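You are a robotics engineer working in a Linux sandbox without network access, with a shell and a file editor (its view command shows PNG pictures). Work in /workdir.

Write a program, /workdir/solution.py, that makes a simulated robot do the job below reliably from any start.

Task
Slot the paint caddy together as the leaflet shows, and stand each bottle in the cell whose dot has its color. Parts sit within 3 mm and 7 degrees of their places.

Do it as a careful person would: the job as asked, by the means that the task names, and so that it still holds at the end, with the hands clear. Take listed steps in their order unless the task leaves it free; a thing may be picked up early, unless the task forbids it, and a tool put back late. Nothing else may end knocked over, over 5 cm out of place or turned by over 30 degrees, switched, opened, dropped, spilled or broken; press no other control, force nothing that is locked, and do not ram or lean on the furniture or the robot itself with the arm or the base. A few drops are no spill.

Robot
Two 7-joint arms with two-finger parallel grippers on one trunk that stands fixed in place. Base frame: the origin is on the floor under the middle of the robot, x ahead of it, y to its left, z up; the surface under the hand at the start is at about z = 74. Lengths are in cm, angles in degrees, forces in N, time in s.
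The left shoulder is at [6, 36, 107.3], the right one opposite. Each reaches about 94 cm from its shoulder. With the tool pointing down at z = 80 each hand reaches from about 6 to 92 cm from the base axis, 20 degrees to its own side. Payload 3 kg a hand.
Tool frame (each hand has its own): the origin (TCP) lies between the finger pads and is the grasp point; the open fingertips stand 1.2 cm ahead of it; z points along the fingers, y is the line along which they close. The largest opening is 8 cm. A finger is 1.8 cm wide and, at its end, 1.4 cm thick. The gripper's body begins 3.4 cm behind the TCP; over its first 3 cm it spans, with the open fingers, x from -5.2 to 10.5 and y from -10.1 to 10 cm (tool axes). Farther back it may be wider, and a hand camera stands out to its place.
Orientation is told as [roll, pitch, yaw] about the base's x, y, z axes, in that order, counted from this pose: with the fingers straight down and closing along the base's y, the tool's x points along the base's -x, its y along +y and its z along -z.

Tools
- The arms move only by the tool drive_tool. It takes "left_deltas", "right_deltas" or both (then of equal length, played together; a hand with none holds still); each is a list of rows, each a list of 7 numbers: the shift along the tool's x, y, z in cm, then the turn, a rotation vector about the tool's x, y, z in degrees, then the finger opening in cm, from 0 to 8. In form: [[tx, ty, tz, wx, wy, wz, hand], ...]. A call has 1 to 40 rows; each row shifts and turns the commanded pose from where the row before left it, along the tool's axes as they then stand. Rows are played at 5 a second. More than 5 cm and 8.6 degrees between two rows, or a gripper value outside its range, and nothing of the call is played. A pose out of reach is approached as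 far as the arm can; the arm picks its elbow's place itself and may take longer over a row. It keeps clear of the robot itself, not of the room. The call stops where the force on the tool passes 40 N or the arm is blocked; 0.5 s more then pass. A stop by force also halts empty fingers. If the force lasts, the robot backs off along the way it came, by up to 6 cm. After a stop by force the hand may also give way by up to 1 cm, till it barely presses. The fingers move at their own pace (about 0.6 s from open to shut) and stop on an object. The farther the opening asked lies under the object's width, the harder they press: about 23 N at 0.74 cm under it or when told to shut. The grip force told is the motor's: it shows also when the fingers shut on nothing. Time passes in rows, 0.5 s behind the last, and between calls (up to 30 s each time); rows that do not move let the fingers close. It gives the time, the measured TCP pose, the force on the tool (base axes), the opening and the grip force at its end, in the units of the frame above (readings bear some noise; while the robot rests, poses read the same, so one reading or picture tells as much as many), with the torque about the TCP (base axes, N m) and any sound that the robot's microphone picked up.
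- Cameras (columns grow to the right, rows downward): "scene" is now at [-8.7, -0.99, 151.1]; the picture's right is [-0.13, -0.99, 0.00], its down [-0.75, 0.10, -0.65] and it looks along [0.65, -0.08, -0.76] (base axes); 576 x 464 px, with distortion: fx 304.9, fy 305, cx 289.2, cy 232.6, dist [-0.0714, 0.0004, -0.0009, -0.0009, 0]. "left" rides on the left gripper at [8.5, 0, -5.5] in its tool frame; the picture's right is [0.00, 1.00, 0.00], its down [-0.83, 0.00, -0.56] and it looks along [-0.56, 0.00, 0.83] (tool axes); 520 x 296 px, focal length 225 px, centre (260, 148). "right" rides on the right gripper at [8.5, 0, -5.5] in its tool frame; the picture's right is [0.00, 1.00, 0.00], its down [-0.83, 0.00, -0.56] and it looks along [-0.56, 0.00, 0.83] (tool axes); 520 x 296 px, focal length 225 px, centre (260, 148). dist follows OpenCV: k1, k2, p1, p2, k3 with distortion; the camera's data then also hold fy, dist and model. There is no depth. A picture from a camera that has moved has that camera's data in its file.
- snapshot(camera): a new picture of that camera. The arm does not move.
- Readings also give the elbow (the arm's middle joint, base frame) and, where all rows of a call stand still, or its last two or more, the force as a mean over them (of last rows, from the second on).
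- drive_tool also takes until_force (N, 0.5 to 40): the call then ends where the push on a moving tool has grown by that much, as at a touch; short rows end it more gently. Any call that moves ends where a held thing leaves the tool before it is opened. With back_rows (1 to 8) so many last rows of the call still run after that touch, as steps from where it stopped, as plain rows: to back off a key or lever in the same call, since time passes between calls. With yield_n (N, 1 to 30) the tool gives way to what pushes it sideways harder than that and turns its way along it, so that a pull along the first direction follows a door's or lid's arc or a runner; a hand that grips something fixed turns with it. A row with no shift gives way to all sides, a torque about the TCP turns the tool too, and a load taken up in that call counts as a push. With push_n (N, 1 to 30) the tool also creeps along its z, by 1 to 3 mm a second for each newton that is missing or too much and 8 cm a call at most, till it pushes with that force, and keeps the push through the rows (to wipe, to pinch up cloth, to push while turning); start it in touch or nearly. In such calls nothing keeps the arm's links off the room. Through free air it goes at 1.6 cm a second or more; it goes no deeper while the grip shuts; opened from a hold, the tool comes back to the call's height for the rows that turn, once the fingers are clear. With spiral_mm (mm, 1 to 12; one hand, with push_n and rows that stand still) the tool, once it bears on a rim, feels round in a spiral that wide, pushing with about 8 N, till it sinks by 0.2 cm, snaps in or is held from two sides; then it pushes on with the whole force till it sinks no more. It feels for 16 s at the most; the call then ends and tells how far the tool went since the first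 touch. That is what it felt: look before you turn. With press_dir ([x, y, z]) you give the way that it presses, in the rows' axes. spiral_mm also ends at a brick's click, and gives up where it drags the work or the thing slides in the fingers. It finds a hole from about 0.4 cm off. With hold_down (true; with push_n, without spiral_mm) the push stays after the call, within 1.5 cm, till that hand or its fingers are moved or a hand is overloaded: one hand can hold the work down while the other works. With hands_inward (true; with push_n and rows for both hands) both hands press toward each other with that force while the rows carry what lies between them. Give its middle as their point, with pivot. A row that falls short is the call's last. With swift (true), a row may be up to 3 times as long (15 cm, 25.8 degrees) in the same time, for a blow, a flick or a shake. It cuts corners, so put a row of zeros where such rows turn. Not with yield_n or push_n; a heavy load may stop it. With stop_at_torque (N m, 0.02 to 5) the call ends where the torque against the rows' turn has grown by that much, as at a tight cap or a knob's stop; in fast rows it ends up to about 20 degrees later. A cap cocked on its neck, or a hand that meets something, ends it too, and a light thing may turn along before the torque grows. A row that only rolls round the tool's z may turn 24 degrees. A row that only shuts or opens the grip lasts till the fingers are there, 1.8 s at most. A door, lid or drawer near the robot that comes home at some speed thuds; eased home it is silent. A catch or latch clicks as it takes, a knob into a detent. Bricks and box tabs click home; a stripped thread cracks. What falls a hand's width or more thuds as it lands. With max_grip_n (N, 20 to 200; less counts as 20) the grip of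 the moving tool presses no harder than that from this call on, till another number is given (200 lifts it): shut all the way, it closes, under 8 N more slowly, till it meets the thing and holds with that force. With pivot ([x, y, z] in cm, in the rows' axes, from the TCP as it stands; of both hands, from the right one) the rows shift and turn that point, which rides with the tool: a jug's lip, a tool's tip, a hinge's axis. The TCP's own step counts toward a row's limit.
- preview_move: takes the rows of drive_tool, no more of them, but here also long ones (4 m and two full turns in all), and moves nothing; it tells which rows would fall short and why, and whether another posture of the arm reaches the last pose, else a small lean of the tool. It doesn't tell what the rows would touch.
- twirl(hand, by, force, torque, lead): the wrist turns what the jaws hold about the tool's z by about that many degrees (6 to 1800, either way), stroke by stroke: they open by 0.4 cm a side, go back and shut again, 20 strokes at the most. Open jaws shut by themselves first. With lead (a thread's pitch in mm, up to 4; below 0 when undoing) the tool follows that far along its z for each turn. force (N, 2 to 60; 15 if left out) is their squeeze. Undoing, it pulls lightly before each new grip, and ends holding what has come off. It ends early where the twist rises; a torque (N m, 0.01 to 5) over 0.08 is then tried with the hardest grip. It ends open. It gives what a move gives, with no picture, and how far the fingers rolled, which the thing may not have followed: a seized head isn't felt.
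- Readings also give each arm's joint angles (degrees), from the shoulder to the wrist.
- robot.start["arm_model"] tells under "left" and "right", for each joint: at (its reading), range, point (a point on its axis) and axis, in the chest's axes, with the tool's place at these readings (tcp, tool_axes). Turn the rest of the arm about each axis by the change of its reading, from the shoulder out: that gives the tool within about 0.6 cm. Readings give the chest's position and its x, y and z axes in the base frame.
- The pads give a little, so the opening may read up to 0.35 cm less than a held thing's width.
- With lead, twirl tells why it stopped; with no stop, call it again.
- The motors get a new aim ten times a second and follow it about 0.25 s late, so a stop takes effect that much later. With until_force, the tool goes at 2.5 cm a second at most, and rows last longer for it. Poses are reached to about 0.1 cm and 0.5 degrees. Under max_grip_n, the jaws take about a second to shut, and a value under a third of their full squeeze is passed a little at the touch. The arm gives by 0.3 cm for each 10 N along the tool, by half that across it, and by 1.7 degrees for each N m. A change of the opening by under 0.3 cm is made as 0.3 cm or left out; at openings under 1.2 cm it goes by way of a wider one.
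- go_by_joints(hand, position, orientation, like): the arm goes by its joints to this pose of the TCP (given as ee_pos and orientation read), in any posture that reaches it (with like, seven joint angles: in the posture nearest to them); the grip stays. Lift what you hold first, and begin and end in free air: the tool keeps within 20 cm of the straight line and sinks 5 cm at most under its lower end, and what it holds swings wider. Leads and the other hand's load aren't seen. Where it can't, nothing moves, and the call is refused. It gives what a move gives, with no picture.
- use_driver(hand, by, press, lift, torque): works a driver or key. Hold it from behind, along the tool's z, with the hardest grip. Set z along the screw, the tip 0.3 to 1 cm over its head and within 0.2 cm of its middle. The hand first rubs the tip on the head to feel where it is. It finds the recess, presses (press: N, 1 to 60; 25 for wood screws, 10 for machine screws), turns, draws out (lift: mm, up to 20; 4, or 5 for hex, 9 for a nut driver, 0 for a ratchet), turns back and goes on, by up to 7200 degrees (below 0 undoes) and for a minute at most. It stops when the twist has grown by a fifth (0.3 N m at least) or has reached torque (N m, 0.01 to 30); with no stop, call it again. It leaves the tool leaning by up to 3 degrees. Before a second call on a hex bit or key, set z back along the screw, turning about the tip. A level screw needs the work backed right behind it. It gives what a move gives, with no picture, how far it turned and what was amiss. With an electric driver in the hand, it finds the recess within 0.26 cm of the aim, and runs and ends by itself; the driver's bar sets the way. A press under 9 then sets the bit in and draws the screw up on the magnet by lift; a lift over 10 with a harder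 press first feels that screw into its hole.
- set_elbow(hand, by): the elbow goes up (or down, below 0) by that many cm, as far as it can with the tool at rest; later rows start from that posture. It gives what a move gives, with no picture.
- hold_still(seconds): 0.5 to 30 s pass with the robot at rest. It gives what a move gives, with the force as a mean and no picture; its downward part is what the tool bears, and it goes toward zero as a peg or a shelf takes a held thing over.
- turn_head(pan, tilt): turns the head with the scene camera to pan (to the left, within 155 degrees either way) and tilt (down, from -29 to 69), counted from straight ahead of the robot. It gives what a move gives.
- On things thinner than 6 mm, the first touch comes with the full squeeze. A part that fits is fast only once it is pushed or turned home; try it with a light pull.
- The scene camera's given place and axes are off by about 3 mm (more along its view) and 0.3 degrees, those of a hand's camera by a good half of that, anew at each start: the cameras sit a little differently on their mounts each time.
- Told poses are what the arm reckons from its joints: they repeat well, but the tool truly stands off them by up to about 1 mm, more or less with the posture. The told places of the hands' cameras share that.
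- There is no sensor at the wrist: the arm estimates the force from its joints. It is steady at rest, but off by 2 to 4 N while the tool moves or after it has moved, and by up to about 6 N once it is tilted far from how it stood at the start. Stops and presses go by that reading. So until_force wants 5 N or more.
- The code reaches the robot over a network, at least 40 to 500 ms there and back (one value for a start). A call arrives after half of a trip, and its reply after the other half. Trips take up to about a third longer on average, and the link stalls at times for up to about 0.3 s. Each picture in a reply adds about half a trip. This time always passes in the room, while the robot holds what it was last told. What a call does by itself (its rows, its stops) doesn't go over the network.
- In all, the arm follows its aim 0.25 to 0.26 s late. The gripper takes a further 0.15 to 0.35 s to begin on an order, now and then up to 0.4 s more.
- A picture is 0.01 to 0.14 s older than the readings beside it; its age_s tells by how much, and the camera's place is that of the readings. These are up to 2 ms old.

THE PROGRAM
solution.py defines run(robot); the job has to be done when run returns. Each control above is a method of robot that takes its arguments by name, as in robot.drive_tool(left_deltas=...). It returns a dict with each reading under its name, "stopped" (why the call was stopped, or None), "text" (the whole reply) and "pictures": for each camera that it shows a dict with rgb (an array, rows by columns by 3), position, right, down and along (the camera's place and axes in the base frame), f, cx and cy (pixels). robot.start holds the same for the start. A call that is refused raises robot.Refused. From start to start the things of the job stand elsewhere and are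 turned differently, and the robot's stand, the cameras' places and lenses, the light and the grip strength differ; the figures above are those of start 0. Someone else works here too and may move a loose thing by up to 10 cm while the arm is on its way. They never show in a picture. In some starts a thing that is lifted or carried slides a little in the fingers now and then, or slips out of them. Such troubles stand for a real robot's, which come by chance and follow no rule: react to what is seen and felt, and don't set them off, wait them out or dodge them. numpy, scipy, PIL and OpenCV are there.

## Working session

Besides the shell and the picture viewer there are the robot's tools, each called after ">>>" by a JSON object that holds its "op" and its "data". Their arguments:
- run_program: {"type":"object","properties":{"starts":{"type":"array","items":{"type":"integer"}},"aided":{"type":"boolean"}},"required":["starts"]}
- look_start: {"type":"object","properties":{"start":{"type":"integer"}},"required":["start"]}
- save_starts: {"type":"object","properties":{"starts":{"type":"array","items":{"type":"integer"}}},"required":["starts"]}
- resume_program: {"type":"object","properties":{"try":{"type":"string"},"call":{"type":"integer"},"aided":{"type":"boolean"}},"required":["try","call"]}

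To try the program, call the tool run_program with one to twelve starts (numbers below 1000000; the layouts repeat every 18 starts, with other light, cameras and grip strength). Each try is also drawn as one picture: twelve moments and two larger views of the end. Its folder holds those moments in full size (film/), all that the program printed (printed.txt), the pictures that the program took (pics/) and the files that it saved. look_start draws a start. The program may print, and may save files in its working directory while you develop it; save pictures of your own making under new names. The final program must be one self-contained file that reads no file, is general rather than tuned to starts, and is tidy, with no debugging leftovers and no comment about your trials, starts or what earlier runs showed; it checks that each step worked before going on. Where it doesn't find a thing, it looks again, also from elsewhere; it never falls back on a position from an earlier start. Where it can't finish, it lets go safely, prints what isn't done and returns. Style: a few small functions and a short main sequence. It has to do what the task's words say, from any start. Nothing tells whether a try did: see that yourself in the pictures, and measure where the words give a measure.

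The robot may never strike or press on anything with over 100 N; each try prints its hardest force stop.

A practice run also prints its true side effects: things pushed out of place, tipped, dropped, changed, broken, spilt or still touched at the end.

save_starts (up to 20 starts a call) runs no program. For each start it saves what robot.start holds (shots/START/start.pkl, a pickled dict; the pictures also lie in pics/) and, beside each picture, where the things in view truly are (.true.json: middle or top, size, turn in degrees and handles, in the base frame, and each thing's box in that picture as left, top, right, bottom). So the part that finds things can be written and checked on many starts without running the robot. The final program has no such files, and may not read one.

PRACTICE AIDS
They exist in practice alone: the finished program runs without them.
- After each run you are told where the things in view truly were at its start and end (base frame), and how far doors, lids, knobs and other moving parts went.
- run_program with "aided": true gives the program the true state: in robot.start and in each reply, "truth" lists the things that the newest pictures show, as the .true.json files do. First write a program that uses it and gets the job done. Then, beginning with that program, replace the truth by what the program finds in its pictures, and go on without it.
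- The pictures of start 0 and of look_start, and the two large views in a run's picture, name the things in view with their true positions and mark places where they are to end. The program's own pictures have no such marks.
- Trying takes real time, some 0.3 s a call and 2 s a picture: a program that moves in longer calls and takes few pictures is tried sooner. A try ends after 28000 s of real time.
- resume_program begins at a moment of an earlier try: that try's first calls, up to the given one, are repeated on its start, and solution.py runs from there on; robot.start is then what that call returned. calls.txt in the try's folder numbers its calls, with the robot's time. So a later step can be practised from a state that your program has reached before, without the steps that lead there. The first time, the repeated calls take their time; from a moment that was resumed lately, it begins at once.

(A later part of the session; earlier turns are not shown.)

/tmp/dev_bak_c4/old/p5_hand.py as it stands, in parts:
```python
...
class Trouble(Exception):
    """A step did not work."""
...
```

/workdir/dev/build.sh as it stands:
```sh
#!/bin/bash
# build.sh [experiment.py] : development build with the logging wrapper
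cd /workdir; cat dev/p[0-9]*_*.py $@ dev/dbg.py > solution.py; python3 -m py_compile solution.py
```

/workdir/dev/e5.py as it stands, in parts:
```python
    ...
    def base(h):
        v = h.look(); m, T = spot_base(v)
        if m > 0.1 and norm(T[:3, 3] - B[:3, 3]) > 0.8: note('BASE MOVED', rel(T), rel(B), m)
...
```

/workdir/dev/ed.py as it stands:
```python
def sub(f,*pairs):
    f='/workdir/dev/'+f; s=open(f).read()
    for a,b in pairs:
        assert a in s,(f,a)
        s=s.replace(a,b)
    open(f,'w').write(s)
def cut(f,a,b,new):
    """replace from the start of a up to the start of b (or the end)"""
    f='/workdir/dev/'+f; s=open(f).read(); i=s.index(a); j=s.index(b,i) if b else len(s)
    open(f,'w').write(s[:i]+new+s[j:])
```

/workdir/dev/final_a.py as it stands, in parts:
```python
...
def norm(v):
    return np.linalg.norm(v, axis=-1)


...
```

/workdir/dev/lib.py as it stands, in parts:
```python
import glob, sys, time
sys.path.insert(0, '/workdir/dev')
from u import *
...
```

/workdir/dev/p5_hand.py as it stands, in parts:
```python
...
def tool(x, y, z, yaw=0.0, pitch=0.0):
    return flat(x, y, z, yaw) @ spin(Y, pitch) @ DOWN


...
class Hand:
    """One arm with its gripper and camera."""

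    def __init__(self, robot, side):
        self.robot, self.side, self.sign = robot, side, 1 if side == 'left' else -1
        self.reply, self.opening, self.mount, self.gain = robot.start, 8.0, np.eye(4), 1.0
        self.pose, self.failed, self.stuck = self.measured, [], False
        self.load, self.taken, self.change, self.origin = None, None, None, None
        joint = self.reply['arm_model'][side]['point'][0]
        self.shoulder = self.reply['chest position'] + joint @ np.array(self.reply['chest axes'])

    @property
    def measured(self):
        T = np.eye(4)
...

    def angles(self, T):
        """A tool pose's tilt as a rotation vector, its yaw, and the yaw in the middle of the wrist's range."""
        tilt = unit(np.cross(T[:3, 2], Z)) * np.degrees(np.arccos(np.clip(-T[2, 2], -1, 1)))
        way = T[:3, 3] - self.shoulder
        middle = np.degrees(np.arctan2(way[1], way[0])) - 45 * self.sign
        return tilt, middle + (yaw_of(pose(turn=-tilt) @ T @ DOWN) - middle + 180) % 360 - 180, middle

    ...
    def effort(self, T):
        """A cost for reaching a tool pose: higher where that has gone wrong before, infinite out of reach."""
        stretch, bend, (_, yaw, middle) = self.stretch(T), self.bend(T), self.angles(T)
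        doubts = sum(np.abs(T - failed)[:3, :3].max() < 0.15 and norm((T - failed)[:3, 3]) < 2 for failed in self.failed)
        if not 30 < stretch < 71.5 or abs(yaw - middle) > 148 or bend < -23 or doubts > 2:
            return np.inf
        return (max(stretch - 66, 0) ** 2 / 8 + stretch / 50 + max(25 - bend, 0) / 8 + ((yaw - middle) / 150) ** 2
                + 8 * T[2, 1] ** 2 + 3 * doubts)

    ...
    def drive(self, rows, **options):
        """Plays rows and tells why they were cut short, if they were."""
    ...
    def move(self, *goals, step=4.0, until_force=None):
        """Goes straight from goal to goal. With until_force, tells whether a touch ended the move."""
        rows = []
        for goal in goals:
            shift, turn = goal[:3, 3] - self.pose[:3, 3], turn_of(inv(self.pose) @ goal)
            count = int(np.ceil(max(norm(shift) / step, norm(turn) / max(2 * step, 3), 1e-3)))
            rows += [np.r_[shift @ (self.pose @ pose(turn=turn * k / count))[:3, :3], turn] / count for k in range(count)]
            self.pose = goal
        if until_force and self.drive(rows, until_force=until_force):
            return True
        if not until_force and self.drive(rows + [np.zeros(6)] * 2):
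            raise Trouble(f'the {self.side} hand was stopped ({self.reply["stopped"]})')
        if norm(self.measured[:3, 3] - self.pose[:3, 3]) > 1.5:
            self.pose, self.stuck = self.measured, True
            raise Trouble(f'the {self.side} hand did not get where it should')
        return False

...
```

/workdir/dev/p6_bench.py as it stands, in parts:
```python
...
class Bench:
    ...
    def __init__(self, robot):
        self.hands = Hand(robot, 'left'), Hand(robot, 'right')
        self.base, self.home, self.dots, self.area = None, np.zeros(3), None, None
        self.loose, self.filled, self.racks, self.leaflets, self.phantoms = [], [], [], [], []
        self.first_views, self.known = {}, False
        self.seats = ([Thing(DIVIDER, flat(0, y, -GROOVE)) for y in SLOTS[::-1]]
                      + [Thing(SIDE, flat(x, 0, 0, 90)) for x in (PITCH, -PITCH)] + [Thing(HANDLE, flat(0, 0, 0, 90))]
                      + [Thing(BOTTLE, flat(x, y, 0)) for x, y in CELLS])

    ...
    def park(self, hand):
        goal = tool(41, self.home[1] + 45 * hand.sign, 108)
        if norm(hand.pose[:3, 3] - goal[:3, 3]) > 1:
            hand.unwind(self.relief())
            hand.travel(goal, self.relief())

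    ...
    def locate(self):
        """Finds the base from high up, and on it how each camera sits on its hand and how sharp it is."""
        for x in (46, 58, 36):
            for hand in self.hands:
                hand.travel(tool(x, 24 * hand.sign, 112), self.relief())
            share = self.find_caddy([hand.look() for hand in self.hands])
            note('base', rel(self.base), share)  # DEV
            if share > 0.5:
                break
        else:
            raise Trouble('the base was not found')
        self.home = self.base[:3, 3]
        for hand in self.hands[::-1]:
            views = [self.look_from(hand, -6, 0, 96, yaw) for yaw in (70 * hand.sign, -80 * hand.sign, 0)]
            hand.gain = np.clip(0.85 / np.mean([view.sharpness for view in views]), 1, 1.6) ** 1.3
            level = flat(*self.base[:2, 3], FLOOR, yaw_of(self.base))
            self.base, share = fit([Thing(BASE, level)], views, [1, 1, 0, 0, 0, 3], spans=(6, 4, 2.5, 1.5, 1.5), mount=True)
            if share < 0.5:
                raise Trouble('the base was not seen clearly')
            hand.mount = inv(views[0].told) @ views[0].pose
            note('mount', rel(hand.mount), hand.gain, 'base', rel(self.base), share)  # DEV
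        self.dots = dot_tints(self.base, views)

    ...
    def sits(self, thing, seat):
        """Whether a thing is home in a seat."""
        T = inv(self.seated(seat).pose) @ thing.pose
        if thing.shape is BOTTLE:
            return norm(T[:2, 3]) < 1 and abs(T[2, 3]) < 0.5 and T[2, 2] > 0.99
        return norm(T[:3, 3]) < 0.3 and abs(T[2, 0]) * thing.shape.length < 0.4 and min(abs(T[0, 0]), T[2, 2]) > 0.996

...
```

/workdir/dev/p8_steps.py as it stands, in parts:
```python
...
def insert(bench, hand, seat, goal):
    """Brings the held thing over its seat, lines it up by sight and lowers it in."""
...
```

View /workdir/v/a.png

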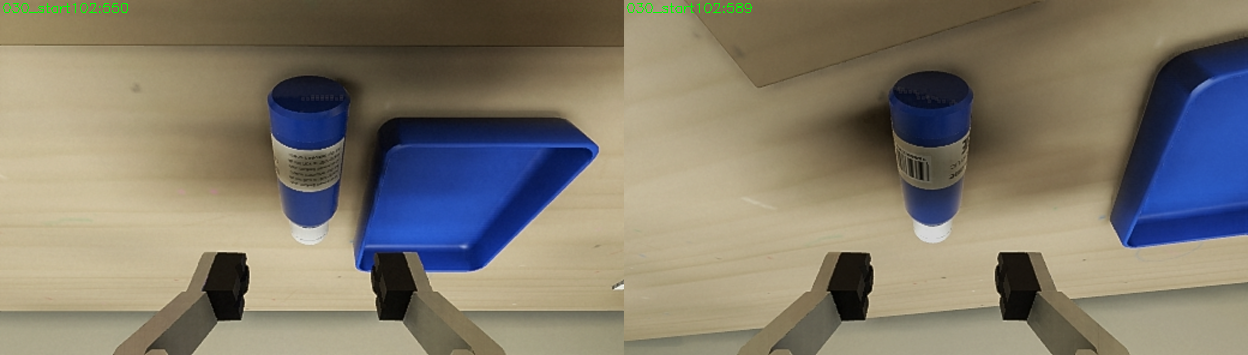

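```bash
cd /workdir && cat > /tmp/e.py <<'EOF'
import sys; sys.path.insert(0,'/workdir/dev')
from ed import *
sub('p5_hand.py',
 ('''    """One arm with its gripper and camera."""

    def __init__(self, robot, side):
        self.robot, self.side, self.sign = robot, side, 1 if side == 'left' else -1
''','''    """One arm with its gripper and camera. home is the middle of the work."""

    def __init__(self, robot, side, home):
        self.robot, self.side, self.sign, self.home = robot, side, 1 if side == 'left' else -1, home
'''),
 ('''    def angles(self, T):''','''    def berth(self, sign):
        """Where the hand on that side waits while the other one works."""
        return tool(41, self.home[1] + 45 * sign, 108)

    def angles(self, T):'''),
 ('''        if not 30 < stretch < 71.5 or abs(yaw - middle) > 148 or bend < -23 or doubts > 2:
            return np.inf
        return (max(stretch - 66, 0) ** 2 / 8 + stretch / 50 + max(25 - bend, 0) / 8 + ((yaw - middle) / 150) ** 2
                + 8 * T[2, 1] ** 2 + 3 * doubts)''',
 '''        apart = norm((T[:3, 3] - 21 * T[:3, 2] - self.berth(-self.sign)[:3, 3])[:2])
        if not 30 < stretch < 71.5 or abs(yaw - middle) > 148 or bend < -23 or apart < 17 or doubts > 2:
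            return np.inf
        return (max(stretch - 66, 0) ** 2 / 8 + stretch / 50 + max(25 - bend, 0) / 8 + ((yaw - middle) / 150) ** 2
                + max(22 - apart, 0) / 2 + 8 * T[2, 1] ** 2 + 3 * doubts)'''),
 ('''            raise Trouble(f'the {self.side} hand was stopped ({self.reply["stopped"]})')''',
  '''            self.drive([np.zeros(6)] * 3)    # the fingers shut if they have lost their load
            raise Trouble(f'the {self.side} hand was stopped on its way')'''))
sub('p6_bench.py',
 ('''        self.hands = Hand(robot, 'left'), Hand(robot, 'right')
        self.base, self.home, self.dots, self.area = None, np.zeros(3), None, None
''','''        self.base, self.home, self.dots, self.area = None, np.zeros(3), None, None
        self.hands = Hand(robot, 'left', self.home), Hand(robot, 'right', self.home)
'''),
 ("goal = tool(41, self.home[1] + 45 * hand.sign, 108)","goal = hand.berth(hand.sign)"),
 ("self.home = self.base[:3, 3]","self.home[:] = self.base[:3, 3]"),
 ('''        return norm(T[:3, 3]) < 0.3 and abs(T[2, 0]) * thing.shape.length < 0.4 and min(abs(T[0, 0]), T[2, 2]) > 0.996''',
  '''        level = abs(T[2, 3]) < 0.3 and abs(T[2, 0]) * thing.shape.length < 0.4
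        return level and norm(T[:2, 3]) < 0.5 and min(abs(T[0, 0]), T[2, 2]) > 0.996'''))
EOF
python3 /tmp/e.py && bash dev/build.sh; grep -n "\.home *=" dev/lib.py dev/t_*.py | head; cat dev/x1.py
```

```text
dev/t_plan.py:4:b.base=flat(59.4,0,FLOOR); b.home=b.base[:3,3]; b.known=True; b.area=(np.array([43,-39.]),np.array([75,37.]))


def DROPS(rng):
    when = lambda: rng.randint(1, 16) if rng.random() < 0.75 else rng.uniform(0.3, 0.95)
    return {('divider', rng.randint(1, 6)): when(), ('side', rng.randint(1, 2)) if rng.random() < 0.6 else ('handle', 1): when(), ('bottle', rng.randint(2, 9)): when()}
```

>>> {"op": "run_program", "data": {"starts": [167,168,169,170,171,172,173,174,175,176,179,182]}}

```text
start 167: the program ran to its end; ended at 1074 s after 507 calls; force stops 0; side effects: none; picture: runs/031_start167/film.png
truly, at the start (base frame, cm): short caddy divider middle [51.7, 18.5, 77.7], turned 0.0 degrees; short caddy divider middle [66.7, 18.5, 77.7], turned 0.0 degrees; short caddy divider middle [51.7, 23.0, 77.7], turned 0.0 degrees; short caddy divider middle [66.7, 23.0, 77.7], turned 0.0 degrees; short caddy divider middle [51.7, 27.5, 77.7], turned 0.0 degrees; short caddy divider middle [66.7, 27.5, 77.7], turned 0.0 degrees; long caddy side middle [59.9, 32.0, 77.3], turned 0.0 degrees; long caddy side middle [59.9, 36.5, 77.3], turned 0.0 degrees; caddy handle panel middle [72.4, -3.0, 82.2], turned -90.0 degrees; sealed red acrylic bottle middle [45.5, -25.4, 79.9], turned -124.0 degrees; sealed yellow acrylic bottle middle [59.1, -47.0, 75.7], turned 0.0 degrees; sealed green acrylic bottle middle [46.1, -34.9, 79.9], turned 113.0 degrees; sealed teal acrylic bottle middle [63.7, -27.2, 79.9], turned 139.0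 degrees; sealed blue acrylic bottle middle [47.2, -10.2, 79.9], turned -174.0 degrees; sealed purple acrylic bottle middle [70.2, -22.6, 79.9], turned 138.0 degrees; sealed white acrylic bottle middle [56.4, -22.0, 79.9], turned -52.0 degrees
truly, at the end (base frame, cm): short caddy divider middle [59.6, -6.7, 78.3], turned -180.0 degrees; short caddy divider middle [59.6, -11.1, 78.3], turned 0.0 degrees; short caddy divider middle [59.5, 2.1, 78.3], turned 0.0 degrees; short caddy divider middle [59.5, -2.3, 78.3], turned 0.0 degrees; short caddy divider middle [59.4, 10.9, 78.3], turned 0.0 degrees; short caddy divider middle [59.4, 6.5, 78.3], turned 0.0 degrees; long caddy side middle [63.9, 0.0, 78.7], turned 90.0 degrees; long caddy side middle [55.1, -0.1, 78.7], turned -90.0 degrees; caddy handle panel middle [59.5, -0.1, 83.6], turned -90.0 degrees; sealed red acrylic bottle middle [57.2, 8.7, 81.3], turned -33.0 degrees; sealed orange acrylic bottle middle [57.3, 4.3, 81.3], turned 4.0 degrees; sealed yellow acrylic bottle middle [57.4, -0.2, 81.3], turned 139.0 degrees; sealed green acrylic bottle middle [57.4, -4.5, 81.3], turned -125.0 degrees; sealed teal acrylic bottle middle [57.3, -8.9, 81.3], turned -70.0 degrees; sealed blue acrylic bottle middle [61.7, 8.7, 81.3], turned -54.0 degrees; sealed purple acrylic bottle middle [61.7, 4.4, 81.3], turned 78.0 degrees
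The caddy is built, and each bottle stands in the cell of its colour.

start 168: the program ran to its end; ended at 873 s after 441 calls; force stops 0; side effects: none; picture: runs/031_start168/film.png
truly, at the start (base frame, cm): short caddy divider middle [51.7, 8.5, 77.7], turned 0.0 degrees; short caddy divider middle [66.7, 8.5, 77.7], turned 0.0 degrees; short caddy divider middle [51.7, 13.0, 77.7], turned 0.0 degrees; short caddy divider middle [66.7, 13.0, 77.7], turned 0.0 degrees; short caddy divider middle [51.7, 17.5, 77.7], turned 0.0 degrees; short caddy divider middle [66.7, 17.5, 77.7], turned 0.0 degrees; long caddy side middle [59.9, 22.0, 77.3], turned 0.0 degrees; long caddy side middle [59.9, 26.5, 77.3], turned 0.0 degrees; caddy handle panel middle [72.4, -13.0, 82.2], turned -90.0 degrees; sealed red acrylic bottle middle [47.2, -39.2, 79.9], turned -167.0 degrees; sealed orange acrylic bottle middle [49.4, -29.0, 79.9], turned -86.0 degrees; sealed yellow acrylic bottle middle [49.3, -56.2, 79.0], turned -54.0 degrees; sealed green acrylic bottle middle [77.1, -43.3, 79.0], turned 168.0 degrees; sealed teal acrylic bottle middle [58.2, -42.5, 79.9], turned 75.0 degrees; sealed blue acrylic bottle middle [71.9, -34.0, 79.9], turned -170.0 degrees; sealed purple acrylic bottle middle [63.4, -36.2, 79.9], turned -51.0 degrees
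truly, at the end (base frame, cm): short caddy divider middle [59.5, -16.6, 78.3], turned 0.0 degrees; short caddy divider middle [59.5, -21.0, 78.3], turned 0.0 degrees; short caddy divider middle [59.4, -7.8, 78.3], turned 180.0 degrees; short caddy divider middle [59.4, -12.2, 78.3], turned 0.0 degrees; short caddy divider middle [59.4, -3.4, 78.3], turned 0.0 degrees; short caddy divider middle [59.4, 1.0, 78.3], turned 0.0 degrees; long caddy side middle [63.8, -10.0, 78.7], turned 90.0 degrees; long caddy side middle [55.1, -10.0, 78.7], turned -90.0 degrees; caddy handle panel middle [59.4, -9.9, 83.6], turned -90.0 degrees; sealed red acrylic bottle middle [57.3, -1.2, 81.3], turned -77.0 degrees; sealed orange acrylic bottle middle [57.1, -5.5, 81.3], turned 34.0 degrees; sealed yellow acrylic bottle middle [57.3, -9.9, 81.3], turned -84.0 degrees; sealed green acrylic bottle middle [57.4, -14.4, 81.3], turned 138.0 degrees; sealed teal acrylic bottle middle [57.2, -18.8, 81.3], turned -113.0 degrees; sealed blue acrylic bottle middle [61.7, -1.1, 81.3], turned 160.0 degrees; sealed purple acrylic bottle middle [61.7, -5.6, 81.3], turned -111.0 degrees
The caddy is built, and each bottle stands in the cell of its colour.

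start 169: the program ran to its end; ended at 1277 s after 598 calls; force stops 0; side effects: none; picture: runs/031_start169/film.png
truly, at the start (base frame, cm): short caddy divider middle [66.7, 13.5, 77.7], turned 0.0 degrees; short caddy divider middle [81.7, 13.5, 77.7], turned 0.0 degrees; short caddy divider middle [66.7, 18.0, 77.7], turned 0.0 degrees; short caddy divider middle [81.7, 18.0, 77.7], turned 0.0 degrees; short caddy divider middle [66.7, 22.5, 77.7], turned 0.0 degrees; short caddy divider middle [81.7, 22.5, 77.7], turned 0.0 degrees; long caddy side middle [74.9, 27.0, 77.3], turned 0.0 degrees; long caddy side middle [74.9, 31.5, 77.3], turned 0.0 degrees; caddy handle panel middle [87.4, -8.0, 82.2], turned -90.0 degrees; sealed red acrylic bottle middle [58.5, -1.2, 79.9], turned -16.0 degrees; sealed orange acrylic bottle middle [69.1, -29.3, 79.9], turned 126.0 degrees; sealed yellow acrylic bottle middle [76.1, -52.1, 75.7], turned -177.0 degrees; sealed green acrylic bottle middle [65.8, -43.5, 79.9], turned 86.0 degrees; sealed teal acrylic bottle middle [87.9, -26.5, 79.9], turned -11.0 degrees; sealed blue acrylic bottle middle [63.9, -16.0, 79.9], turned -163.0 degrees; sealed purple acrylic bottle middle [80.8, -22.7, 79.9], turned -58.0 degrees
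truly, at the end (base frame, cm): short caddy divider middle [74.7, -11.7, 78.3], turned 0.0 degrees; short caddy divider middle [74.7, -16.1, 78.3], turned 0.0 degrees; short caddy divider middle [74.6, -2.9, 78.3], turned -180.0 degrees; short caddy divider middle [74.7, -7.3, 78.3], turned 0.0 degrees; short caddy divider middle [74.5, 5.9, 78.3], turned 0.0 degrees; short caddy divider middle [74.6, 1.5, 78.3], turned 0.0 degrees; long caddy side middle [79.0, -5.0, 78.7], turned -89.0 degrees; long caddy side middle [70.3, -5.1, 78.7], turned -89.0 degrees; caddy handle panel middle [74.6, -5.1, 83.6], turned -90.0 degrees; sealed red acrylic bottle middle [72.3, 3.7, 81.3], turned 45.0 degrees; sealed orange acrylic bottle middle [72.5, -0.7, 81.3], turned 96.0 degrees; sealed yellow acrylic bottle middle [72.6, -5.1, 81.3], turned 82.0 degrees; sealed green acrylic bottle middle [72.6, -9.5, 81.3], turned 57.0 degrees; sealed teal acrylic bottle middle [72.6, -13.9, 81.3], turned -10.0 degrees; sealed blue acrylic bottle middle [76.8, 3.8, 81.3], turned 137.0 degrees; sealed purple acrylic bottle middle [76.9, -0.8, 81.3], turned -148.0 degrees
Setback: the divider slipped out of the fingers
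Setback: the bottle slipped out of the fingers
The caddy is built, and each bottle stands in the cell of its colour.

start 170: the program ran to its end; ended at 1236 s after 504 calls; force stops 0; side effects: none; picture: runs/031_start170/film.png
truly, at the start (base frame, cm): short caddy divider middle [51.7, 13.5, 77.7], turned 0.0 degrees; short caddy divider middle [66.7, 13.5, 77.7], turned 0.0 degrees; short caddy divider middle [51.7, 18.0, 77.7], turned 0.0 degrees; short caddy divider middle [66.7, 18.0, 77.7], turned 0.0 degrees; short caddy divider middle [51.7, 22.5, 77.7], turned 0.0 degrees; short caddy divider middle [66.7, 22.5, 77.7], turned 0.0 degrees; long caddy side middle [59.9, 27.0, 77.3], turned 0.0 degrees; long caddy side middle [59.9, 31.5, 77.3], turned 0.0 degrees; caddy handle panel middle [72.4, -8.0, 82.2], turned -90.0 degrees; sealed red acrylic bottle middle [56.7, -34.2, 79.9], turned -179.0 degrees; sealed orange acrylic bottle middle [48.9, -26.8, 79.9], turned 110.0 degrees; sealed yellow acrylic bottle middle [49.1, -52.8, 75.7], turned 177.0 degrees; sealed green acrylic bottle middle [65.2, -44.7, 79.9], turned -30.0 degrees; sealed teal acrylic bottle middle [73.9, -33.0, 79.9], turned 58.0 degrees; sealed blue acrylic bottle middle [70.4, -27.0, 79.9], turned -67.0 degrees; sealed purple acrylic bottle middle [66.6, -37.8, 79.9], turned 86.0 degrees
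truly, at the end (base frame, cm): short caddy divider middle [59.5, -11.6, 78.3], turned -180.0 degrees; short caddy divider middle [59.5, -16.0, 78.3], turned 0.0 degrees; short caddy divider middle [59.5, -2.8, 78.3], turned -180.0 degrees; short caddy divider middle [59.5, -7.2, 78.3], turned 0.0 degrees; short caddy divider middle [59.5, 6.0, 78.3], turned 0.0 degrees; short caddy divider middle [59.5, 1.6, 78.3], turned 0.0 degrees; long caddy side middle [63.9, -5.0, 78.7], turned 90.0 degrees; long caddy side middle [55.1, -5.1, 78.7], turned -90.0 degrees; caddy handle panel middle [59.5, -5.0, 83.6], turned -90.0 degrees; sealed red acrylic bottle middle [57.2, 3.8, 81.3], turned -119.0 degrees; sealed orange acrylic bottle middle [57.2, -0.5, 81.3], turned -130.0 degrees; sealed yellow acrylic bottle middle [57.4, -5.0, 81.3], turned -25.0 degrees; sealed green acrylic bottle middle [57.4, -9.4, 81.3], turned -90.0 degrees; sealed teal acrylic bottle middle [57.2, -13.9, 81.3], turned -152.0 degrees; sealed blue acrylic bottle middle [61.7, 3.8, 81.3], turned -127.0 degrees; sealed purple acrylic bottle middle [61.6, -0.7, 81.3], turned 55.0 degrees
The caddy is built, and each bottle stands in the cell of its colour.

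start 171: the program ran to its end; ended at 892 s after 447 calls; force stops 0; side effects: none; picture: runs/031_start171/film.png
truly, at the start (base frame, cm): short caddy divider middle [56.7, 13.5, 77.7], turned 0.0 degrees; short caddy divider middle [71.7, 13.5, 77.7], turned 0.0 degrees; short caddy divider middle [56.7, 18.0, 77.7], turned 0.0 degrees; short caddy divider middle [71.7, 18.0, 77.7], turned 0.0 degrees; short caddy divider middle [56.7, 22.5, 77.7], turned 0.0 degrees; short caddy divider middle [71.7, 22.5, 77.7], turned 0.0 degrees; long caddy side middle [64.9, 27.0, 77.3], turned 0.0 degrees; long caddy side middle [64.9, 31.5, 77.3], turned 0.0 degrees; caddy handle panel middle [77.4, -8.0, 82.2], turned -90.0 degrees; sealed red acrylic bottle middle [49.0, -35.1, 79.9], turned -65.0 degrees; sealed orange acrylic bottle middle [54.4, -24.0, 79.9], turned -86.0 degrees; sealed yellow acrylic bottle middle [58.2, -43.1, 79.9], turned -14.0 degrees; sealed green acrylic bottle middle [65.8, -51.0, 79.0], turned -114.0 degrees; sealed teal acrylic bottle middle [78.5, -32.3, 79.9], turned -168.0 degrees; sealed blue acrylic bottle middle [75.5, -25.8, 79.9], turned -29.0 degrees; sealed purple acrylic bottle middle [51.4, -15.6, 79.9], turned -28.0 degrees
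truly, at the end (base frame, cm): short caddy divider middle [64.4, -11.6, 78.3], turned 0.0 degrees; short caddy divider middle [64.4, -16.0, 78.3], turned 0.0 degrees; short caddy divider middle [64.3, -2.8, 78.3], turned 0.0 degrees; short caddy divider middle [64.4, -7.2, 78.3], turned 0.0 degrees; short caddy divider middle [64.3, 6.0, 78.3], turned 0.0 degrees; short caddy divider middle [64.3, 1.6, 78.3], turned 0.0 degrees; long caddy side middle [68.7, -5.0, 78.7], turned -90.0 degrees; long caddy side middle [60.0, -5.0, 78.7], turned -90.0 degrees; caddy handle panel middle [64.3, -5.0, 83.6], turned -90.0 degrees; sealed red acrylic bottle middle [62.0, 3.8, 81.3], turned 55.0 degrees; sealed orange acrylic bottle middle [62.1, -0.6, 81.3], turned 33.0 degrees; sealed yellow acrylic bottle middle [62.2, -5.0, 81.3], turned -44.0 degrees; sealed green acrylic bottle middle [62.2, -9.3, 81.3], turned -144.0 degrees; sealed teal acrylic bottle middle [62.2, -13.8, 81.3], turned -17.0 degrees; sealed blue acrylic bottle middle [66.5, 3.8, 81.3], turned -59.0 degrees; sealed purple acrylic bottle middle [66.5, -0.6, 81.3], turned -88.0 degrees
The caddy is built, and each bottle stands in the cell of its colour.

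start 172: the program ran to its end; ended at 1001 s after 516 calls; force stops 0; side effects: none; picture: runs/031_start172/film.png
truly, at the start (base frame, cm): short caddy divider middle [61.7, 13.5, 77.7], turned 0.0 degrees; short caddy divider middle [76.7, 13.5, 77.7], turned 0.0 degrees; short caddy divider middle [61.7, 18.0, 77.7], turned 0.0 degrees; short caddy divider middle [76.7, 18.0, 77.7], turned 0.0 degrees; short caddy divider middle [61.7, 22.5, 77.7], turned 0.0 degrees; short caddy divider middle [76.7, 22.5, 77.7], turned 0.0 degrees; long caddy side middle [69.9, 27.0, 77.3], turned 0.0 degrees; long caddy side middle [69.9, 31.5, 77.3], turned 0.0 degrees; caddy handle panel middle [82.4, -8.0, 82.2], turned -90.0 degrees; sealed red acrylic bottle middle [55.5, -4.0, 79.9], turned 84.0 degrees; sealed orange acrylic bottle middle [57.6, -29.8, 79.9], turned 100.0 degrees; sealed yellow acrylic bottle middle [84.1, -38.6, 79.9], turned -104.0 degrees; sealed green acrylic bottle middle [64.4, -52.1, 75.7], turned -179.0 degrees; sealed teal acrylic bottle middle [82.4, -33.0, 79.9], turned 23.0 degrees; sealed blue acrylic bottle middle [74.2, -23.6, 79.9], turned 141.0 degrees; sealed purple acrylic bottle middle [73.4, -31.2, 79.9], turned -51.0 degrees
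truly, at the end (base frame, cm): short caddy divider middle [69.6, -11.7, 78.3], turned 0.0 degrees; short caddy divider middle [69.6, -16.1, 78.3], turned 0.0 degrees; short caddy divider middle [69.6, -2.9, 78.3], turned -180.0 degrees; short caddy divider middle [69.6, -7.3, 78.3], turned 0.0 degrees; short caddy divider middle [69.6, 5.9, 78.3], turned 0.0 degrees; short caddy divider middle [69.6, 1.5, 78.3], turned 0.0 degrees; long caddy side middle [74.0, -5.1, 78.7], turned -90.0 degrees; long caddy side middle [65.2, -5.2, 78.7], turned -90.0 degrees; caddy handle panel middle [69.6, -5.1, 83.6], turned -90.0 degrees; sealed red acrylic bottle middle [67.4, 3.7, 81.3], turned 144.0 degrees; sealed orange acrylic bottle middle [67.5, -0.8, 81.3], turned 40.0 degrees; sealed yellow acrylic bottle middle [67.5, -5.0, 81.3], turned -135.0 degrees; sealed green acrylic bottle middle [67.5, -9.5, 81.3], turned -27.0 degrees; sealed teal acrylic bottle middle [67.5, -13.8, 81.3], turned 82.0 degrees; sealed blue acrylic bottle middle [71.9, 3.7, 81.3], turned 111.0 degrees; sealed purple acrylic bottle middle [71.9, -0.8, 81.3], turned -111.0 degrees
The caddy is built, and each bottle stands in the cell of its colour.

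start 173: the program ran to its end; ended at 1356 s after 668 calls; force stops 0; side effects: none; picture: runs/031_start173/film.png
truly, at the start (base frame, cm): short caddy divider middle [61.7, 23.5, 77.7], turned 0.0 degrees; short caddy divider middle [76.7, 23.5, 77.7], turned 0.0 degrees; short caddy divider middle [61.7, 28.0, 77.7], turned 0.0 degrees; short caddy divider middle [76.7, 28.0, 77.7], turned 0.0 degrees; short caddy divider middle [61.7, 32.5, 77.7], turned 0.0 degrees; short caddy divider middle [76.7, 32.5, 77.7], turned 0.0 degrees; long caddy side middle [69.9, 37.0, 77.3], turned 0.0 degrees; long caddy side middle [69.9, 41.5, 77.3], turned 0.0 degrees; caddy handle panel middle [82.4, 2.0, 82.2], turned -90.0 degrees; sealed red acrylic bottle middle [57.3, 6.6, 79.9], turned 101.0 degrees; sealed orange acrylic bottle middle [59.4, -14.0, 79.9], turned -86.0 degrees; sealed yellow acrylic bottle middle [79.1, -42.4, 75.7], turned 177.0 degrees; sealed green acrylic bottle middle [65.2, -33.6, 79.9], turned 9.0 degrees; sealed teal acrylic bottle middle [57.8, -21.4, 79.9], turned 142.0 degrees; sealed blue acrylic bottle middle [92.1, -24.8, 75.7], turned 92.0 degrees; sealed purple acrylic bottle middle [57.6, -3.7, 79.9], turned 115.0 degrees
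truly, at the end (base frame, cm): short caddy divider middle [69.4, -1.6, 78.3], turned 0.0 degrees; short caddy divider middle [69.4, -6.0, 78.3], turned 0.0 degrees; short caddy divider middle [69.4, 7.2, 78.3], turned -180.0 degrees; short caddy divider middle [69.4, 2.8, 78.3], turned -180.0 degrees; short caddy divider middle [69.3, 16.0, 78.3], turned 0.0 degrees; short caddy divider middle [69.3, 11.6, 78.3], turned -180.0 degrees; long caddy side middle [73.8, 5.1, 78.7], turned -90.0 degrees; long caddy side middle [65.0, 5.0, 78.7], turned -90.0 degrees; caddy handle panel middle [69.4, 5.1, 83.6], turned -90.0 degrees; sealed red acrylic bottle middle [67.2, 13.8, 81.3], turned 12.0 degrees; sealed orange acrylic bottle middle [67.2, 9.4, 81.3], turned 4.0 degrees; sealed yellow acrylic bottle middle [67.3, 5.0, 81.3], turned -115.0 degrees; sealed green acrylic bottle middle [67.3, 0.7, 81.3], turned -51.0 degrees; sealed teal acrylic bottle middle [67.3, -3.8, 81.3], turned -68.0 degrees; sealed blue acrylic bottle middle [71.5, 13.8, 81.3], turned 131.0 degrees; sealed purple acrylic bottle middle [71.6, 9.4, 81.3], turned -124.0 degrees
Setback: no bottle can be reached
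The caddy is built, and each bottle stands in the cell of its colour.

start 174: the program ran to its end; ended at 1008 s after 495 calls; force stops 0; side effects: none; picture: runs/031_start174/film.png
truly, at the start (base frame, cm): short caddy divider middle [56.7, 23.5, 77.7], turned 0.0 degrees; short caddy divider middle [71.7, 23.5, 77.7], turned 0.0 degrees; short caddy divider middle [56.7, 28.0, 77.7], turned 0.0 degrees; short caddy divider middle [71.7, 28.0, 77.7], turned 0.0 degrees; short caddy divider middle [56.7, 32.5, 77.7], turned 0.0 degrees; short caddy divider middle [71.7, 32.5, 77.7], turned 0.0 degrees; long caddy side middle [64.9, 37.0, 77.3], turned 0.0 degrees; long caddy side middle [64.9, 41.5, 77.3], turned 0.0 degrees; caddy handle panel middle [77.4, 2.0, 82.2], turned -90.0 degrees; sealed red acrylic bottle middle [51.3, 12.8, 79.9], turned 120.0 degrees; sealed orange acrylic bottle middle [52.7, -12.3, 79.9], turned 8.0 degrees; sealed yellow acrylic bottle middle [60.0, -28.0, 79.9], turned -33.0 degrees; sealed green acrylic bottle middle [52.7, -31.8, 79.9], turned 97.0 degrees; sealed teal acrylic bottle middle [68.9, -27.9, 79.9], turned 90.0 degrees; sealed blue acrylic bottle middle [86.4, -22.0, 75.7], turned 90.0 degrees; sealed purple acrylic bottle middle [74.6, -15.2, 79.9], turned -164.0 degrees
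truly, at the end (base frame, cm): short caddy divider middle [64.4, -1.6, 78.3], turned 0.0 degrees; short caddy divider middle [64.4, -6.0, 78.3], turned 0.0 degrees; short caddy divider middle [64.4, 2.8, 78.3], turned 0.0 degrees; short caddy divider middle [64.4, 7.2, 78.3], turned 0.0 degrees; short caddy divider middle [64.4, 11.6, 78.3], turned 0.0 degrees; short caddy divider middle [64.5, 16.0, 78.3], turned -180.0 degrees; long caddy side middle [68.9, 5.0, 78.7], turned -90.0 degrees; long caddy side middle [60.1, 4.9, 78.7], turned -90.0 degrees; caddy handle panel middle [64.4, 5.0, 83.6], turned -90.0 degrees; sealed red acrylic bottle middle [62.1, 13.8, 81.3], turned 180.0 degrees; sealed orange acrylic bottle middle [62.3, 9.4, 81.3], turned 98.0 degrees; sealed yellow acrylic bottle middle [62.4, 4.9, 81.3], turned -123.0 degrees; sealed green acrylic bottle middle [62.2, 0.7, 81.3], turned 37.0 degrees; sealed teal acrylic bottle middle [62.2, -3.7, 81.3], turned -151.0 degrees; sealed blue acrylic bottle middle [66.7, 13.9, 81.3], turned 106.0 degrees; sealed purple acrylic bottle middle [66.7, 9.4, 81.3], turned 136.0 degrees
Setback: the hand met something on its way to the bottle
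The caddy is built, and each bottle stands in the cell of its colour.

start 175: the program ran to its end; ended at 1117 s after 472 calls; force stops 0; side effects: none; picture: runs/031_start175/film.png
truly, at the start (base frame, cm): short caddy divider middle [51.7, 23.5, 77.7], turned 0.0 degrees; short caddy divider middle [66.7, 23.5, 77.7], turned 0.0 degrees; short caddy divider middle [51.7, 28.0, 77.7], turned 0.0 degrees; short caddy divider middle [66.7, 28.0, 77.7], turned 0.0 degrees; short caddy divider middle [51.7, 32.5, 77.7], turned 0.0 degrees; short caddy divider middle [66.7, 32.5, 77.7], turned 0.0 degrees; long caddy side middle [59.9, 37.0, 77.3], turned 0.0 degrees; long caddy side middle [59.9, 41.5, 77.3], turned 0.0 degrees; caddy handle panel middle [72.4, 2.0, 82.2], turned -90.0 degrees; sealed red acrylic bottle middle [49.0, -4.0, 79.9], turned 89.0 degrees; sealed orange acrylic bottle middle [51.0, -19.3, 79.9], turned -6.0 degrees; sealed yellow acrylic bottle middle [68.9, -34.0, 79.9], turned -135.0 degrees; sealed green acrylic bottle middle [47.0, -30.1, 79.9], turned -151.0 degrees; sealed teal acrylic bottle middle [82.8, -26.8, 75.7], turned 88.0 degrees; sealed blue acrylic bottle middle [43.5, -10.1, 79.9], turned -84.0 degrees; sealed purple acrylic bottle middle [64.8, -27.8, 79.9], turned -41.0 degrees
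truly, at the end (base frame, cm): short caddy divider middle [59.4, -1.6, 78.3], turned -180.0 degrees; short caddy divider middle [59.4, -6.0, 78.3], turned -180.0 degrees; short caddy divider middle [59.4, 7.2, 78.3], turned 0.0 degrees; short caddy divider middle [59.4, 2.8, 78.3], turned 0.0 degrees; short caddy divider middle [59.3, 16.0, 78.3], turned 0.0 degrees; short caddy divider middle [59.4, 11.6, 78.3], turned 0.0 degrees; long caddy side middle [63.8, 5.0, 78.7], turned 90.0 degrees; long caddy side middle [55.0, 4.9, 78.7], turned -90.0 degrees; caddy handle panel middle [59.4, 5.0, 83.6], turned -90.0 degrees; sealed red acrylic bottle middle [57.0, 13.8, 81.3], turned 179.0 degrees; sealed orange acrylic bottle middle [57.2, 9.2, 81.3], turned -66.0 degrees; sealed yellow acrylic bottle middle [57.4, 5.0, 81.3], turned 164.0 degrees; sealed green acrylic bottle middle [57.2, 0.6, 81.3], turned -31.0 degrees; sealed teal acrylic bottle middle [57.2, -3.8, 81.3], turned 169.0 degrees; sealed blue acrylic bottle middle [61.6, 13.7, 81.3], turned 36.0 degrees; sealed purple acrylic bottle middle [61.5, 9.4, 81.3], turned -131.0 degrees
The caddy is built, and each bottle stands in the cell of its colour.

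start 176: the program ran to its end; ended at 1154 s after 550 calls; force stops 0; side effects: none; picture: runs/031_start176/film.png
truly, at the start (base frame, cm): short caddy divider middle [51.7, 28.5, 77.7], turned 0.0 degrees; short caddy divider middle [66.7, 28.5, 77.7], turned 0.0 degrees; short caddy divider middle [51.7, 33.0, 77.7], turned 0.0 degrees; short caddy divider middle [66.7, 33.0, 77.7], turned 0.0 degrees; short caddy divider middle [51.7, 37.5, 77.7], turned 0.0 degrees; short caddy divider middle [66.7, 37.5, 77.7], turned 0.0 degrees; long caddy side middle [59.9, 42.0, 77.3], turned 0.0 degrees; long caddy side middle [59.9, 46.5, 77.3], turned 0.0 degrees; caddy handle panel middle [72.4, 7.0, 82.2], turned -90.0 degrees; sealed red acrylic bottle middle [44.4, -2.9, 79.9], turned 168.0 degrees; sealed orange acrylic bottle middle [49.4, -9.0, 79.9], turned -86.0 degrees; sealed yellow acrylic bottle middle [62.2, -26.2, 79.9], turned 160.0 degrees; sealed green acrylic bottle middle [51.3, -24.1, 79.9], turned 178.0 degrees; sealed teal acrylic bottle middle [62.8, -17.3, 79.9], turned 72.0 degrees; sealed blue acrylic bottle middle [72.2, -10.9, 79.9], turned -17.0 degrees; sealed purple acrylic bottle middle [43.5, 6.0, 79.9], turned 117.0 degrees
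truly, at the end (base frame, cm): short caddy divider middle [59.4, 3.4, 78.3], turned 0.0 degrees; short caddy divider middle [59.4, -1.0, 78.3], turned 0.0 degrees; short caddy divider middle [59.4, 12.2, 78.3], turned 0.0 degrees; short caddy divider middle [59.4, 7.8, 78.3], turned -180.0 degrees; short caddy divider middle [59.3, 21.0, 78.3], turned 0.0 degrees; short caddy divider middle [59.4, 16.6, 78.3], turned 0.0 degrees; long caddy side middle [63.8, 10.0, 78.7], turned -90.0 degrees; long caddy side middle [55.0, 10.0, 78.7], turned -90.0 degrees; caddy handle panel middle [59.4, 10.0, 83.6], turned -90.0 degrees; sealed red acrylic bottle middle [57.1, 18.8, 81.3], turned -161.0 degrees; sealed orange acrylic bottle middle [57.1, 14.4, 81.3], turned 4.0 degrees; sealed yellow acrylic bottle middle [57.2, 10.0, 81.3], turned 100.0 degrees; sealed green acrylic bottle middle [57.3, 5.6, 81.3], turned 119.0 degrees; sealed teal acrylic bottle middle [57.2, 1.2, 81.3], turned -150.0 degrees; sealed blue acrylic bottle middle [61.7, 18.9, 81.3], turned -46.0 degrees; sealed purple acrylic bottle middle [61.7, 14.2, 81.3], turned -151.0 degrees
Setback: the divider slipped out of the fingers
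Setback: the bottle slipped out of the fingers
The caddy is built, and each bottle stands in the cell of its colour.

start 179: the program ran to its end; ended at 956 s after 473 calls; force stops 0; side effects: none; picture: runs/031_start179/film.png
truly, at the start (base frame, cm): short caddy divider middle [51.7, 23.5, 77.7], turned 0.0 degrees; short caddy divider middle [66.7, 23.5, 77.7], turned 0.0 degrees; short caddy divider middle [51.7, 28.0, 77.7], turned 0.0 degrees; short caddy divider middle [66.7, 28.0, 77.7], turned 0.0 degrees; short caddy divider middle [51.7, 32.5, 77.7], turned 0.0 degrees; short caddy divider middle [66.7, 32.5, 77.7], turned 0.0 degrees; long caddy side middle [59.9, 37.0, 77.3], turned 0.0 degrees; long caddy side middle [59.9, 41.5, 77.3], turned 0.0 degrees; caddy handle panel middle [72.4, 2.0, 82.2], turned -90.0 degrees; sealed red acrylic bottle middle [44.4, -7.0, 79.9], turned 3.0 degrees; sealed orange acrylic bottle middle [47.6, -15.1, 79.9], turned 130.0 degrees; sealed yellow acrylic bottle middle [59.4, -33.8, 79.9], turned -153.0 degrees; sealed green acrylic bottle middle [70.6, -28.7, 79.9], turned -55.0 degrees; sealed teal acrylic bottle middle [69.5, -22.9, 79.9], turned -109.0 degrees; sealed blue acrylic bottle middle [45.5, 3.3, 79.9], turned 51.0 degrees; sealed purple acrylic bottle middle [63.4, -21.2, 79.9], turned -51.0 degrees
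truly, at the end (base frame, cm): short caddy divider middle [59.5, -1.7, 78.3], turned -180.0 degrees; short caddy divider middle [59.5, -6.1, 78.3], turned 0.0 degrees; short caddy divider middle [59.4, 7.1, 78.3], turned 0.0 degrees; short caddy divider middle [59.4, 2.7, 78.3], turned -180.0 degrees; short caddy divider middle [59.4, 15.9, 78.3], turned 0.0 degrees; short caddy divider middle [59.4, 11.5, 78.3], turned 0.0 degrees; long caddy side middle [63.9, 4.9, 78.7], turned 90.0 degrees; long caddy side middle [55.0, 4.9, 78.7], turned -90.0 degrees; caddy handle panel middle [59.5, 4.9, 83.6], turned -90.0 degrees; sealed red acrylic bottle middle [57.2, 13.8, 81.3], turned 63.0 degrees; sealed orange acrylic bottle middle [57.3, 9.3, 81.3], turned 70.0 degrees; sealed yellow acrylic bottle middle [57.3, 5.0, 81.3], turned 147.0 degrees; sealed green acrylic bottle middle [57.3, 0.5, 81.3], turned -114.0 degrees; sealed teal acrylic bottle middle [57.1, -3.8, 81.3], turned 41.0 degrees; sealed blue acrylic bottle middle [61.6, 13.8, 81.3], turned 172.0 degrees; sealed purple acrylic bottle middle [61.7, 9.4, 81.3], turned -81.0 degrees
The caddy is built, and each bottle stands in the cell of its colour.

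start 182: the program ran to its end; ended at 1114 s after 539 calls; force stops 0; side effects: none; picture: runs/031_start182/film.png
truly, at the start (base frame, cm): short caddy divider middle [51.7, 13.5, 77.7], turned 0.0 degrees; short caddy divider middle [66.7, 13.5, 77.7], turned 0.0 degrees; short caddy divider middle [51.7, 18.0, 77.7], turned 0.0 degrees; short caddy divider middle [66.7, 18.0, 77.7], turned 0.0 degrees; short caddy divider middle [51.7, 22.5, 77.7], turned 0.0 degrees; short caddy divider middle [66.7, 22.5, 77.7], turned 0.0 degrees; long caddy side middle [59.9, 27.0, 77.3], turned 0.0 degrees; long caddy side middle [59.9, 31.5, 77.3], turned 0.0 degrees; caddy handle panel middle [72.4, -8.0, 82.2], turned -90.0 degrees; sealed red acrylic bottle middle [43.2, -3.7, 79.9], turned 123.0 degrees; sealed orange acrylic bottle middle [53.2, -23.9, 79.9], turned 124.0 degrees; sealed yellow acrylic bottle middle [58.0, -52.4, 79.0], turned 38.0 degrees; sealed green acrylic bottle middle [62.0, -52.6, 75.7], turned 180.0 degrees; sealed teal acrylic bottle middle [81.1, -33.5, 75.7], turned 90.0 degrees; sealed blue acrylic bottle middle [48.5, -10.9, 79.9], turned 11.0 degrees; sealed purple acrylic bottle middle [47.6, -31.2, 79.9], turned 85.0 degrees
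truly, at the end (base frame, cm): short caddy divider middle [59.6, -11.8, 78.3], turned -180.0 degrees; short caddy divider middle [59.6, -16.2, 78.3], turned -180.0 degrees; short caddy divider middle [59.6, -3.0, 78.3], turned -180.0 degrees; short caddy divider middle [59.6, -7.4, 78.3], turned -180.0 degrees; short caddy divider middle [59.5, 5.8, 78.3], turned 0.0 degrees; short caddy divider middle [59.5, 1.4, 78.3], turned 0.0 degrees; long caddy side middle [64.0, -5.2, 78.7], turned 90.0 degrees; long caddy side middle [55.1, -5.2, 78.7], turned -90.0 degrees; caddy handle panel middle [59.6, -5.2, 83.6], turned -90.0 degrees; sealed red acrylic bottle middle [57.2, 3.7, 81.3], turned -177.0 degrees; sealed orange acrylic bottle middle [57.4, -0.9, 81.3], turned 64.0 degrees; sealed yellow acrylic bottle middle [57.4, -5.3, 81.3], turned 8.0 degrees; sealed green acrylic bottle middle [57.6, -9.7, 81.3], turned -53.0 degrees; sealed teal acrylic bottle middle [57.3, -14.0, 81.3], turned -39.0 degrees; sealed blue acrylic bottle middle [61.8, 3.6, 81.3], turned 11.0 degrees; sealed purple acrylic bottle middle [61.7, -0.8, 81.3], turned 25.0 degrees
The caddy is built, and each bottle stands in the cell of its colour.
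```

```bash
cd /workdir && cat dev/final.sh && ls dev && wc -l dev/p*.py && awk 'length>125{print FILENAME": "FNR": "length}' dev/p*.py
```

```text
#!/bin/bash
# final.sh : the clean build
cd /workdir; cat dev/p[0-9]*_*.py | grep -v '# DEV$' > solution.py; python3 -m py_compile solution.py
grep -nE 'note\(|dump\(|true_error|[^_a-z]rel\(|truth|DEV|open\(' solution.py; wc -l solution.py; awk 'length>125' solution.py | wc -l
base.py
build.sh
dbg.py
e1.py
e2.py
e3.py
e4.py
e5.py
e6.py
e7.py
e8.py
e9.py
ed.py
final.sh
final_a.py
lib.py
mont.py
mounts.pkl
old
p1_geometry.py
p2_shapes.py
p3_vision.py
p4_find.py
p5_hand.py
p6_bench.py
p7_plan.py
p8_steps.py
solution_020.py
sum.sh
t_bend.py
t_bias.py
t_blur.py
t_dots.py
t_drag.py
t_end.py
t_find.py
t_first.py
t_gain.py
t_hp.py
t_leaf.py
t_leaf2.py
t_m.py
t_meet.py
t_pass.py
t_pic.py
t_plan.py
t_rack.py
t_rail.py
t_ring.py
t_s2.py
t_s3.py
t_s4.py
t_s5.py
t_sag.py
t_seat.py
t_slips.py
t_stray.py
t_track.py
t_w.py
t_why.py
u.py
x1.py
x2.py
  109 dev/p1_geometry.py
  193 dev/p2_shapes.py
  146 dev/p3_vision.py
  232 dev/p4_find.py
  218 dev/p5_hand.py
  262 dev/p6_bench.py
  259 dev/p7_plan.py
  353 dev/p8_steps.py
 1772 total
dev/p3_vision.py: 128: 136
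dev/p4_find.py: 14: 133
dev/p4_find.py: 52: 128
dev/p4_find.py: 56: 131
dev/p4_find.py: 59: 135
dev/p4_find.py: 122: 128
dev/p4_find.py: 203: 130
dev/p4_find.py: 223: 126
dev/p4_find.py: 229: 140
dev/p6_bench.py: 141: 171
dev/p6_bench.py: 203: 131
dev/p6_bench.py: 229: 169
dev/p6_bench.py: 230: 142
dev/p6_bench.py: 241: 193
dev/p7_plan.py: 32: 128
dev/p7_plan.py: 41: 129
dev/p7_plan.py: 91: 126
dev/p7_plan.py: 121: 128
dev/p7_plan.py: 143: 127
dev/p7_plan.py: 209: 136
dev/p7_plan.py: 216: 126
dev/p8_steps.py: 59: 130
dev/p8_steps.py: 67: 349
dev/p8_steps.py: 188: 137
dev/p8_steps.py: 201: 156
dev/p8_steps.py: 257: 129
dev/p8_steps.py: 278: 143
dev/p8_steps.py: 293: 132
```

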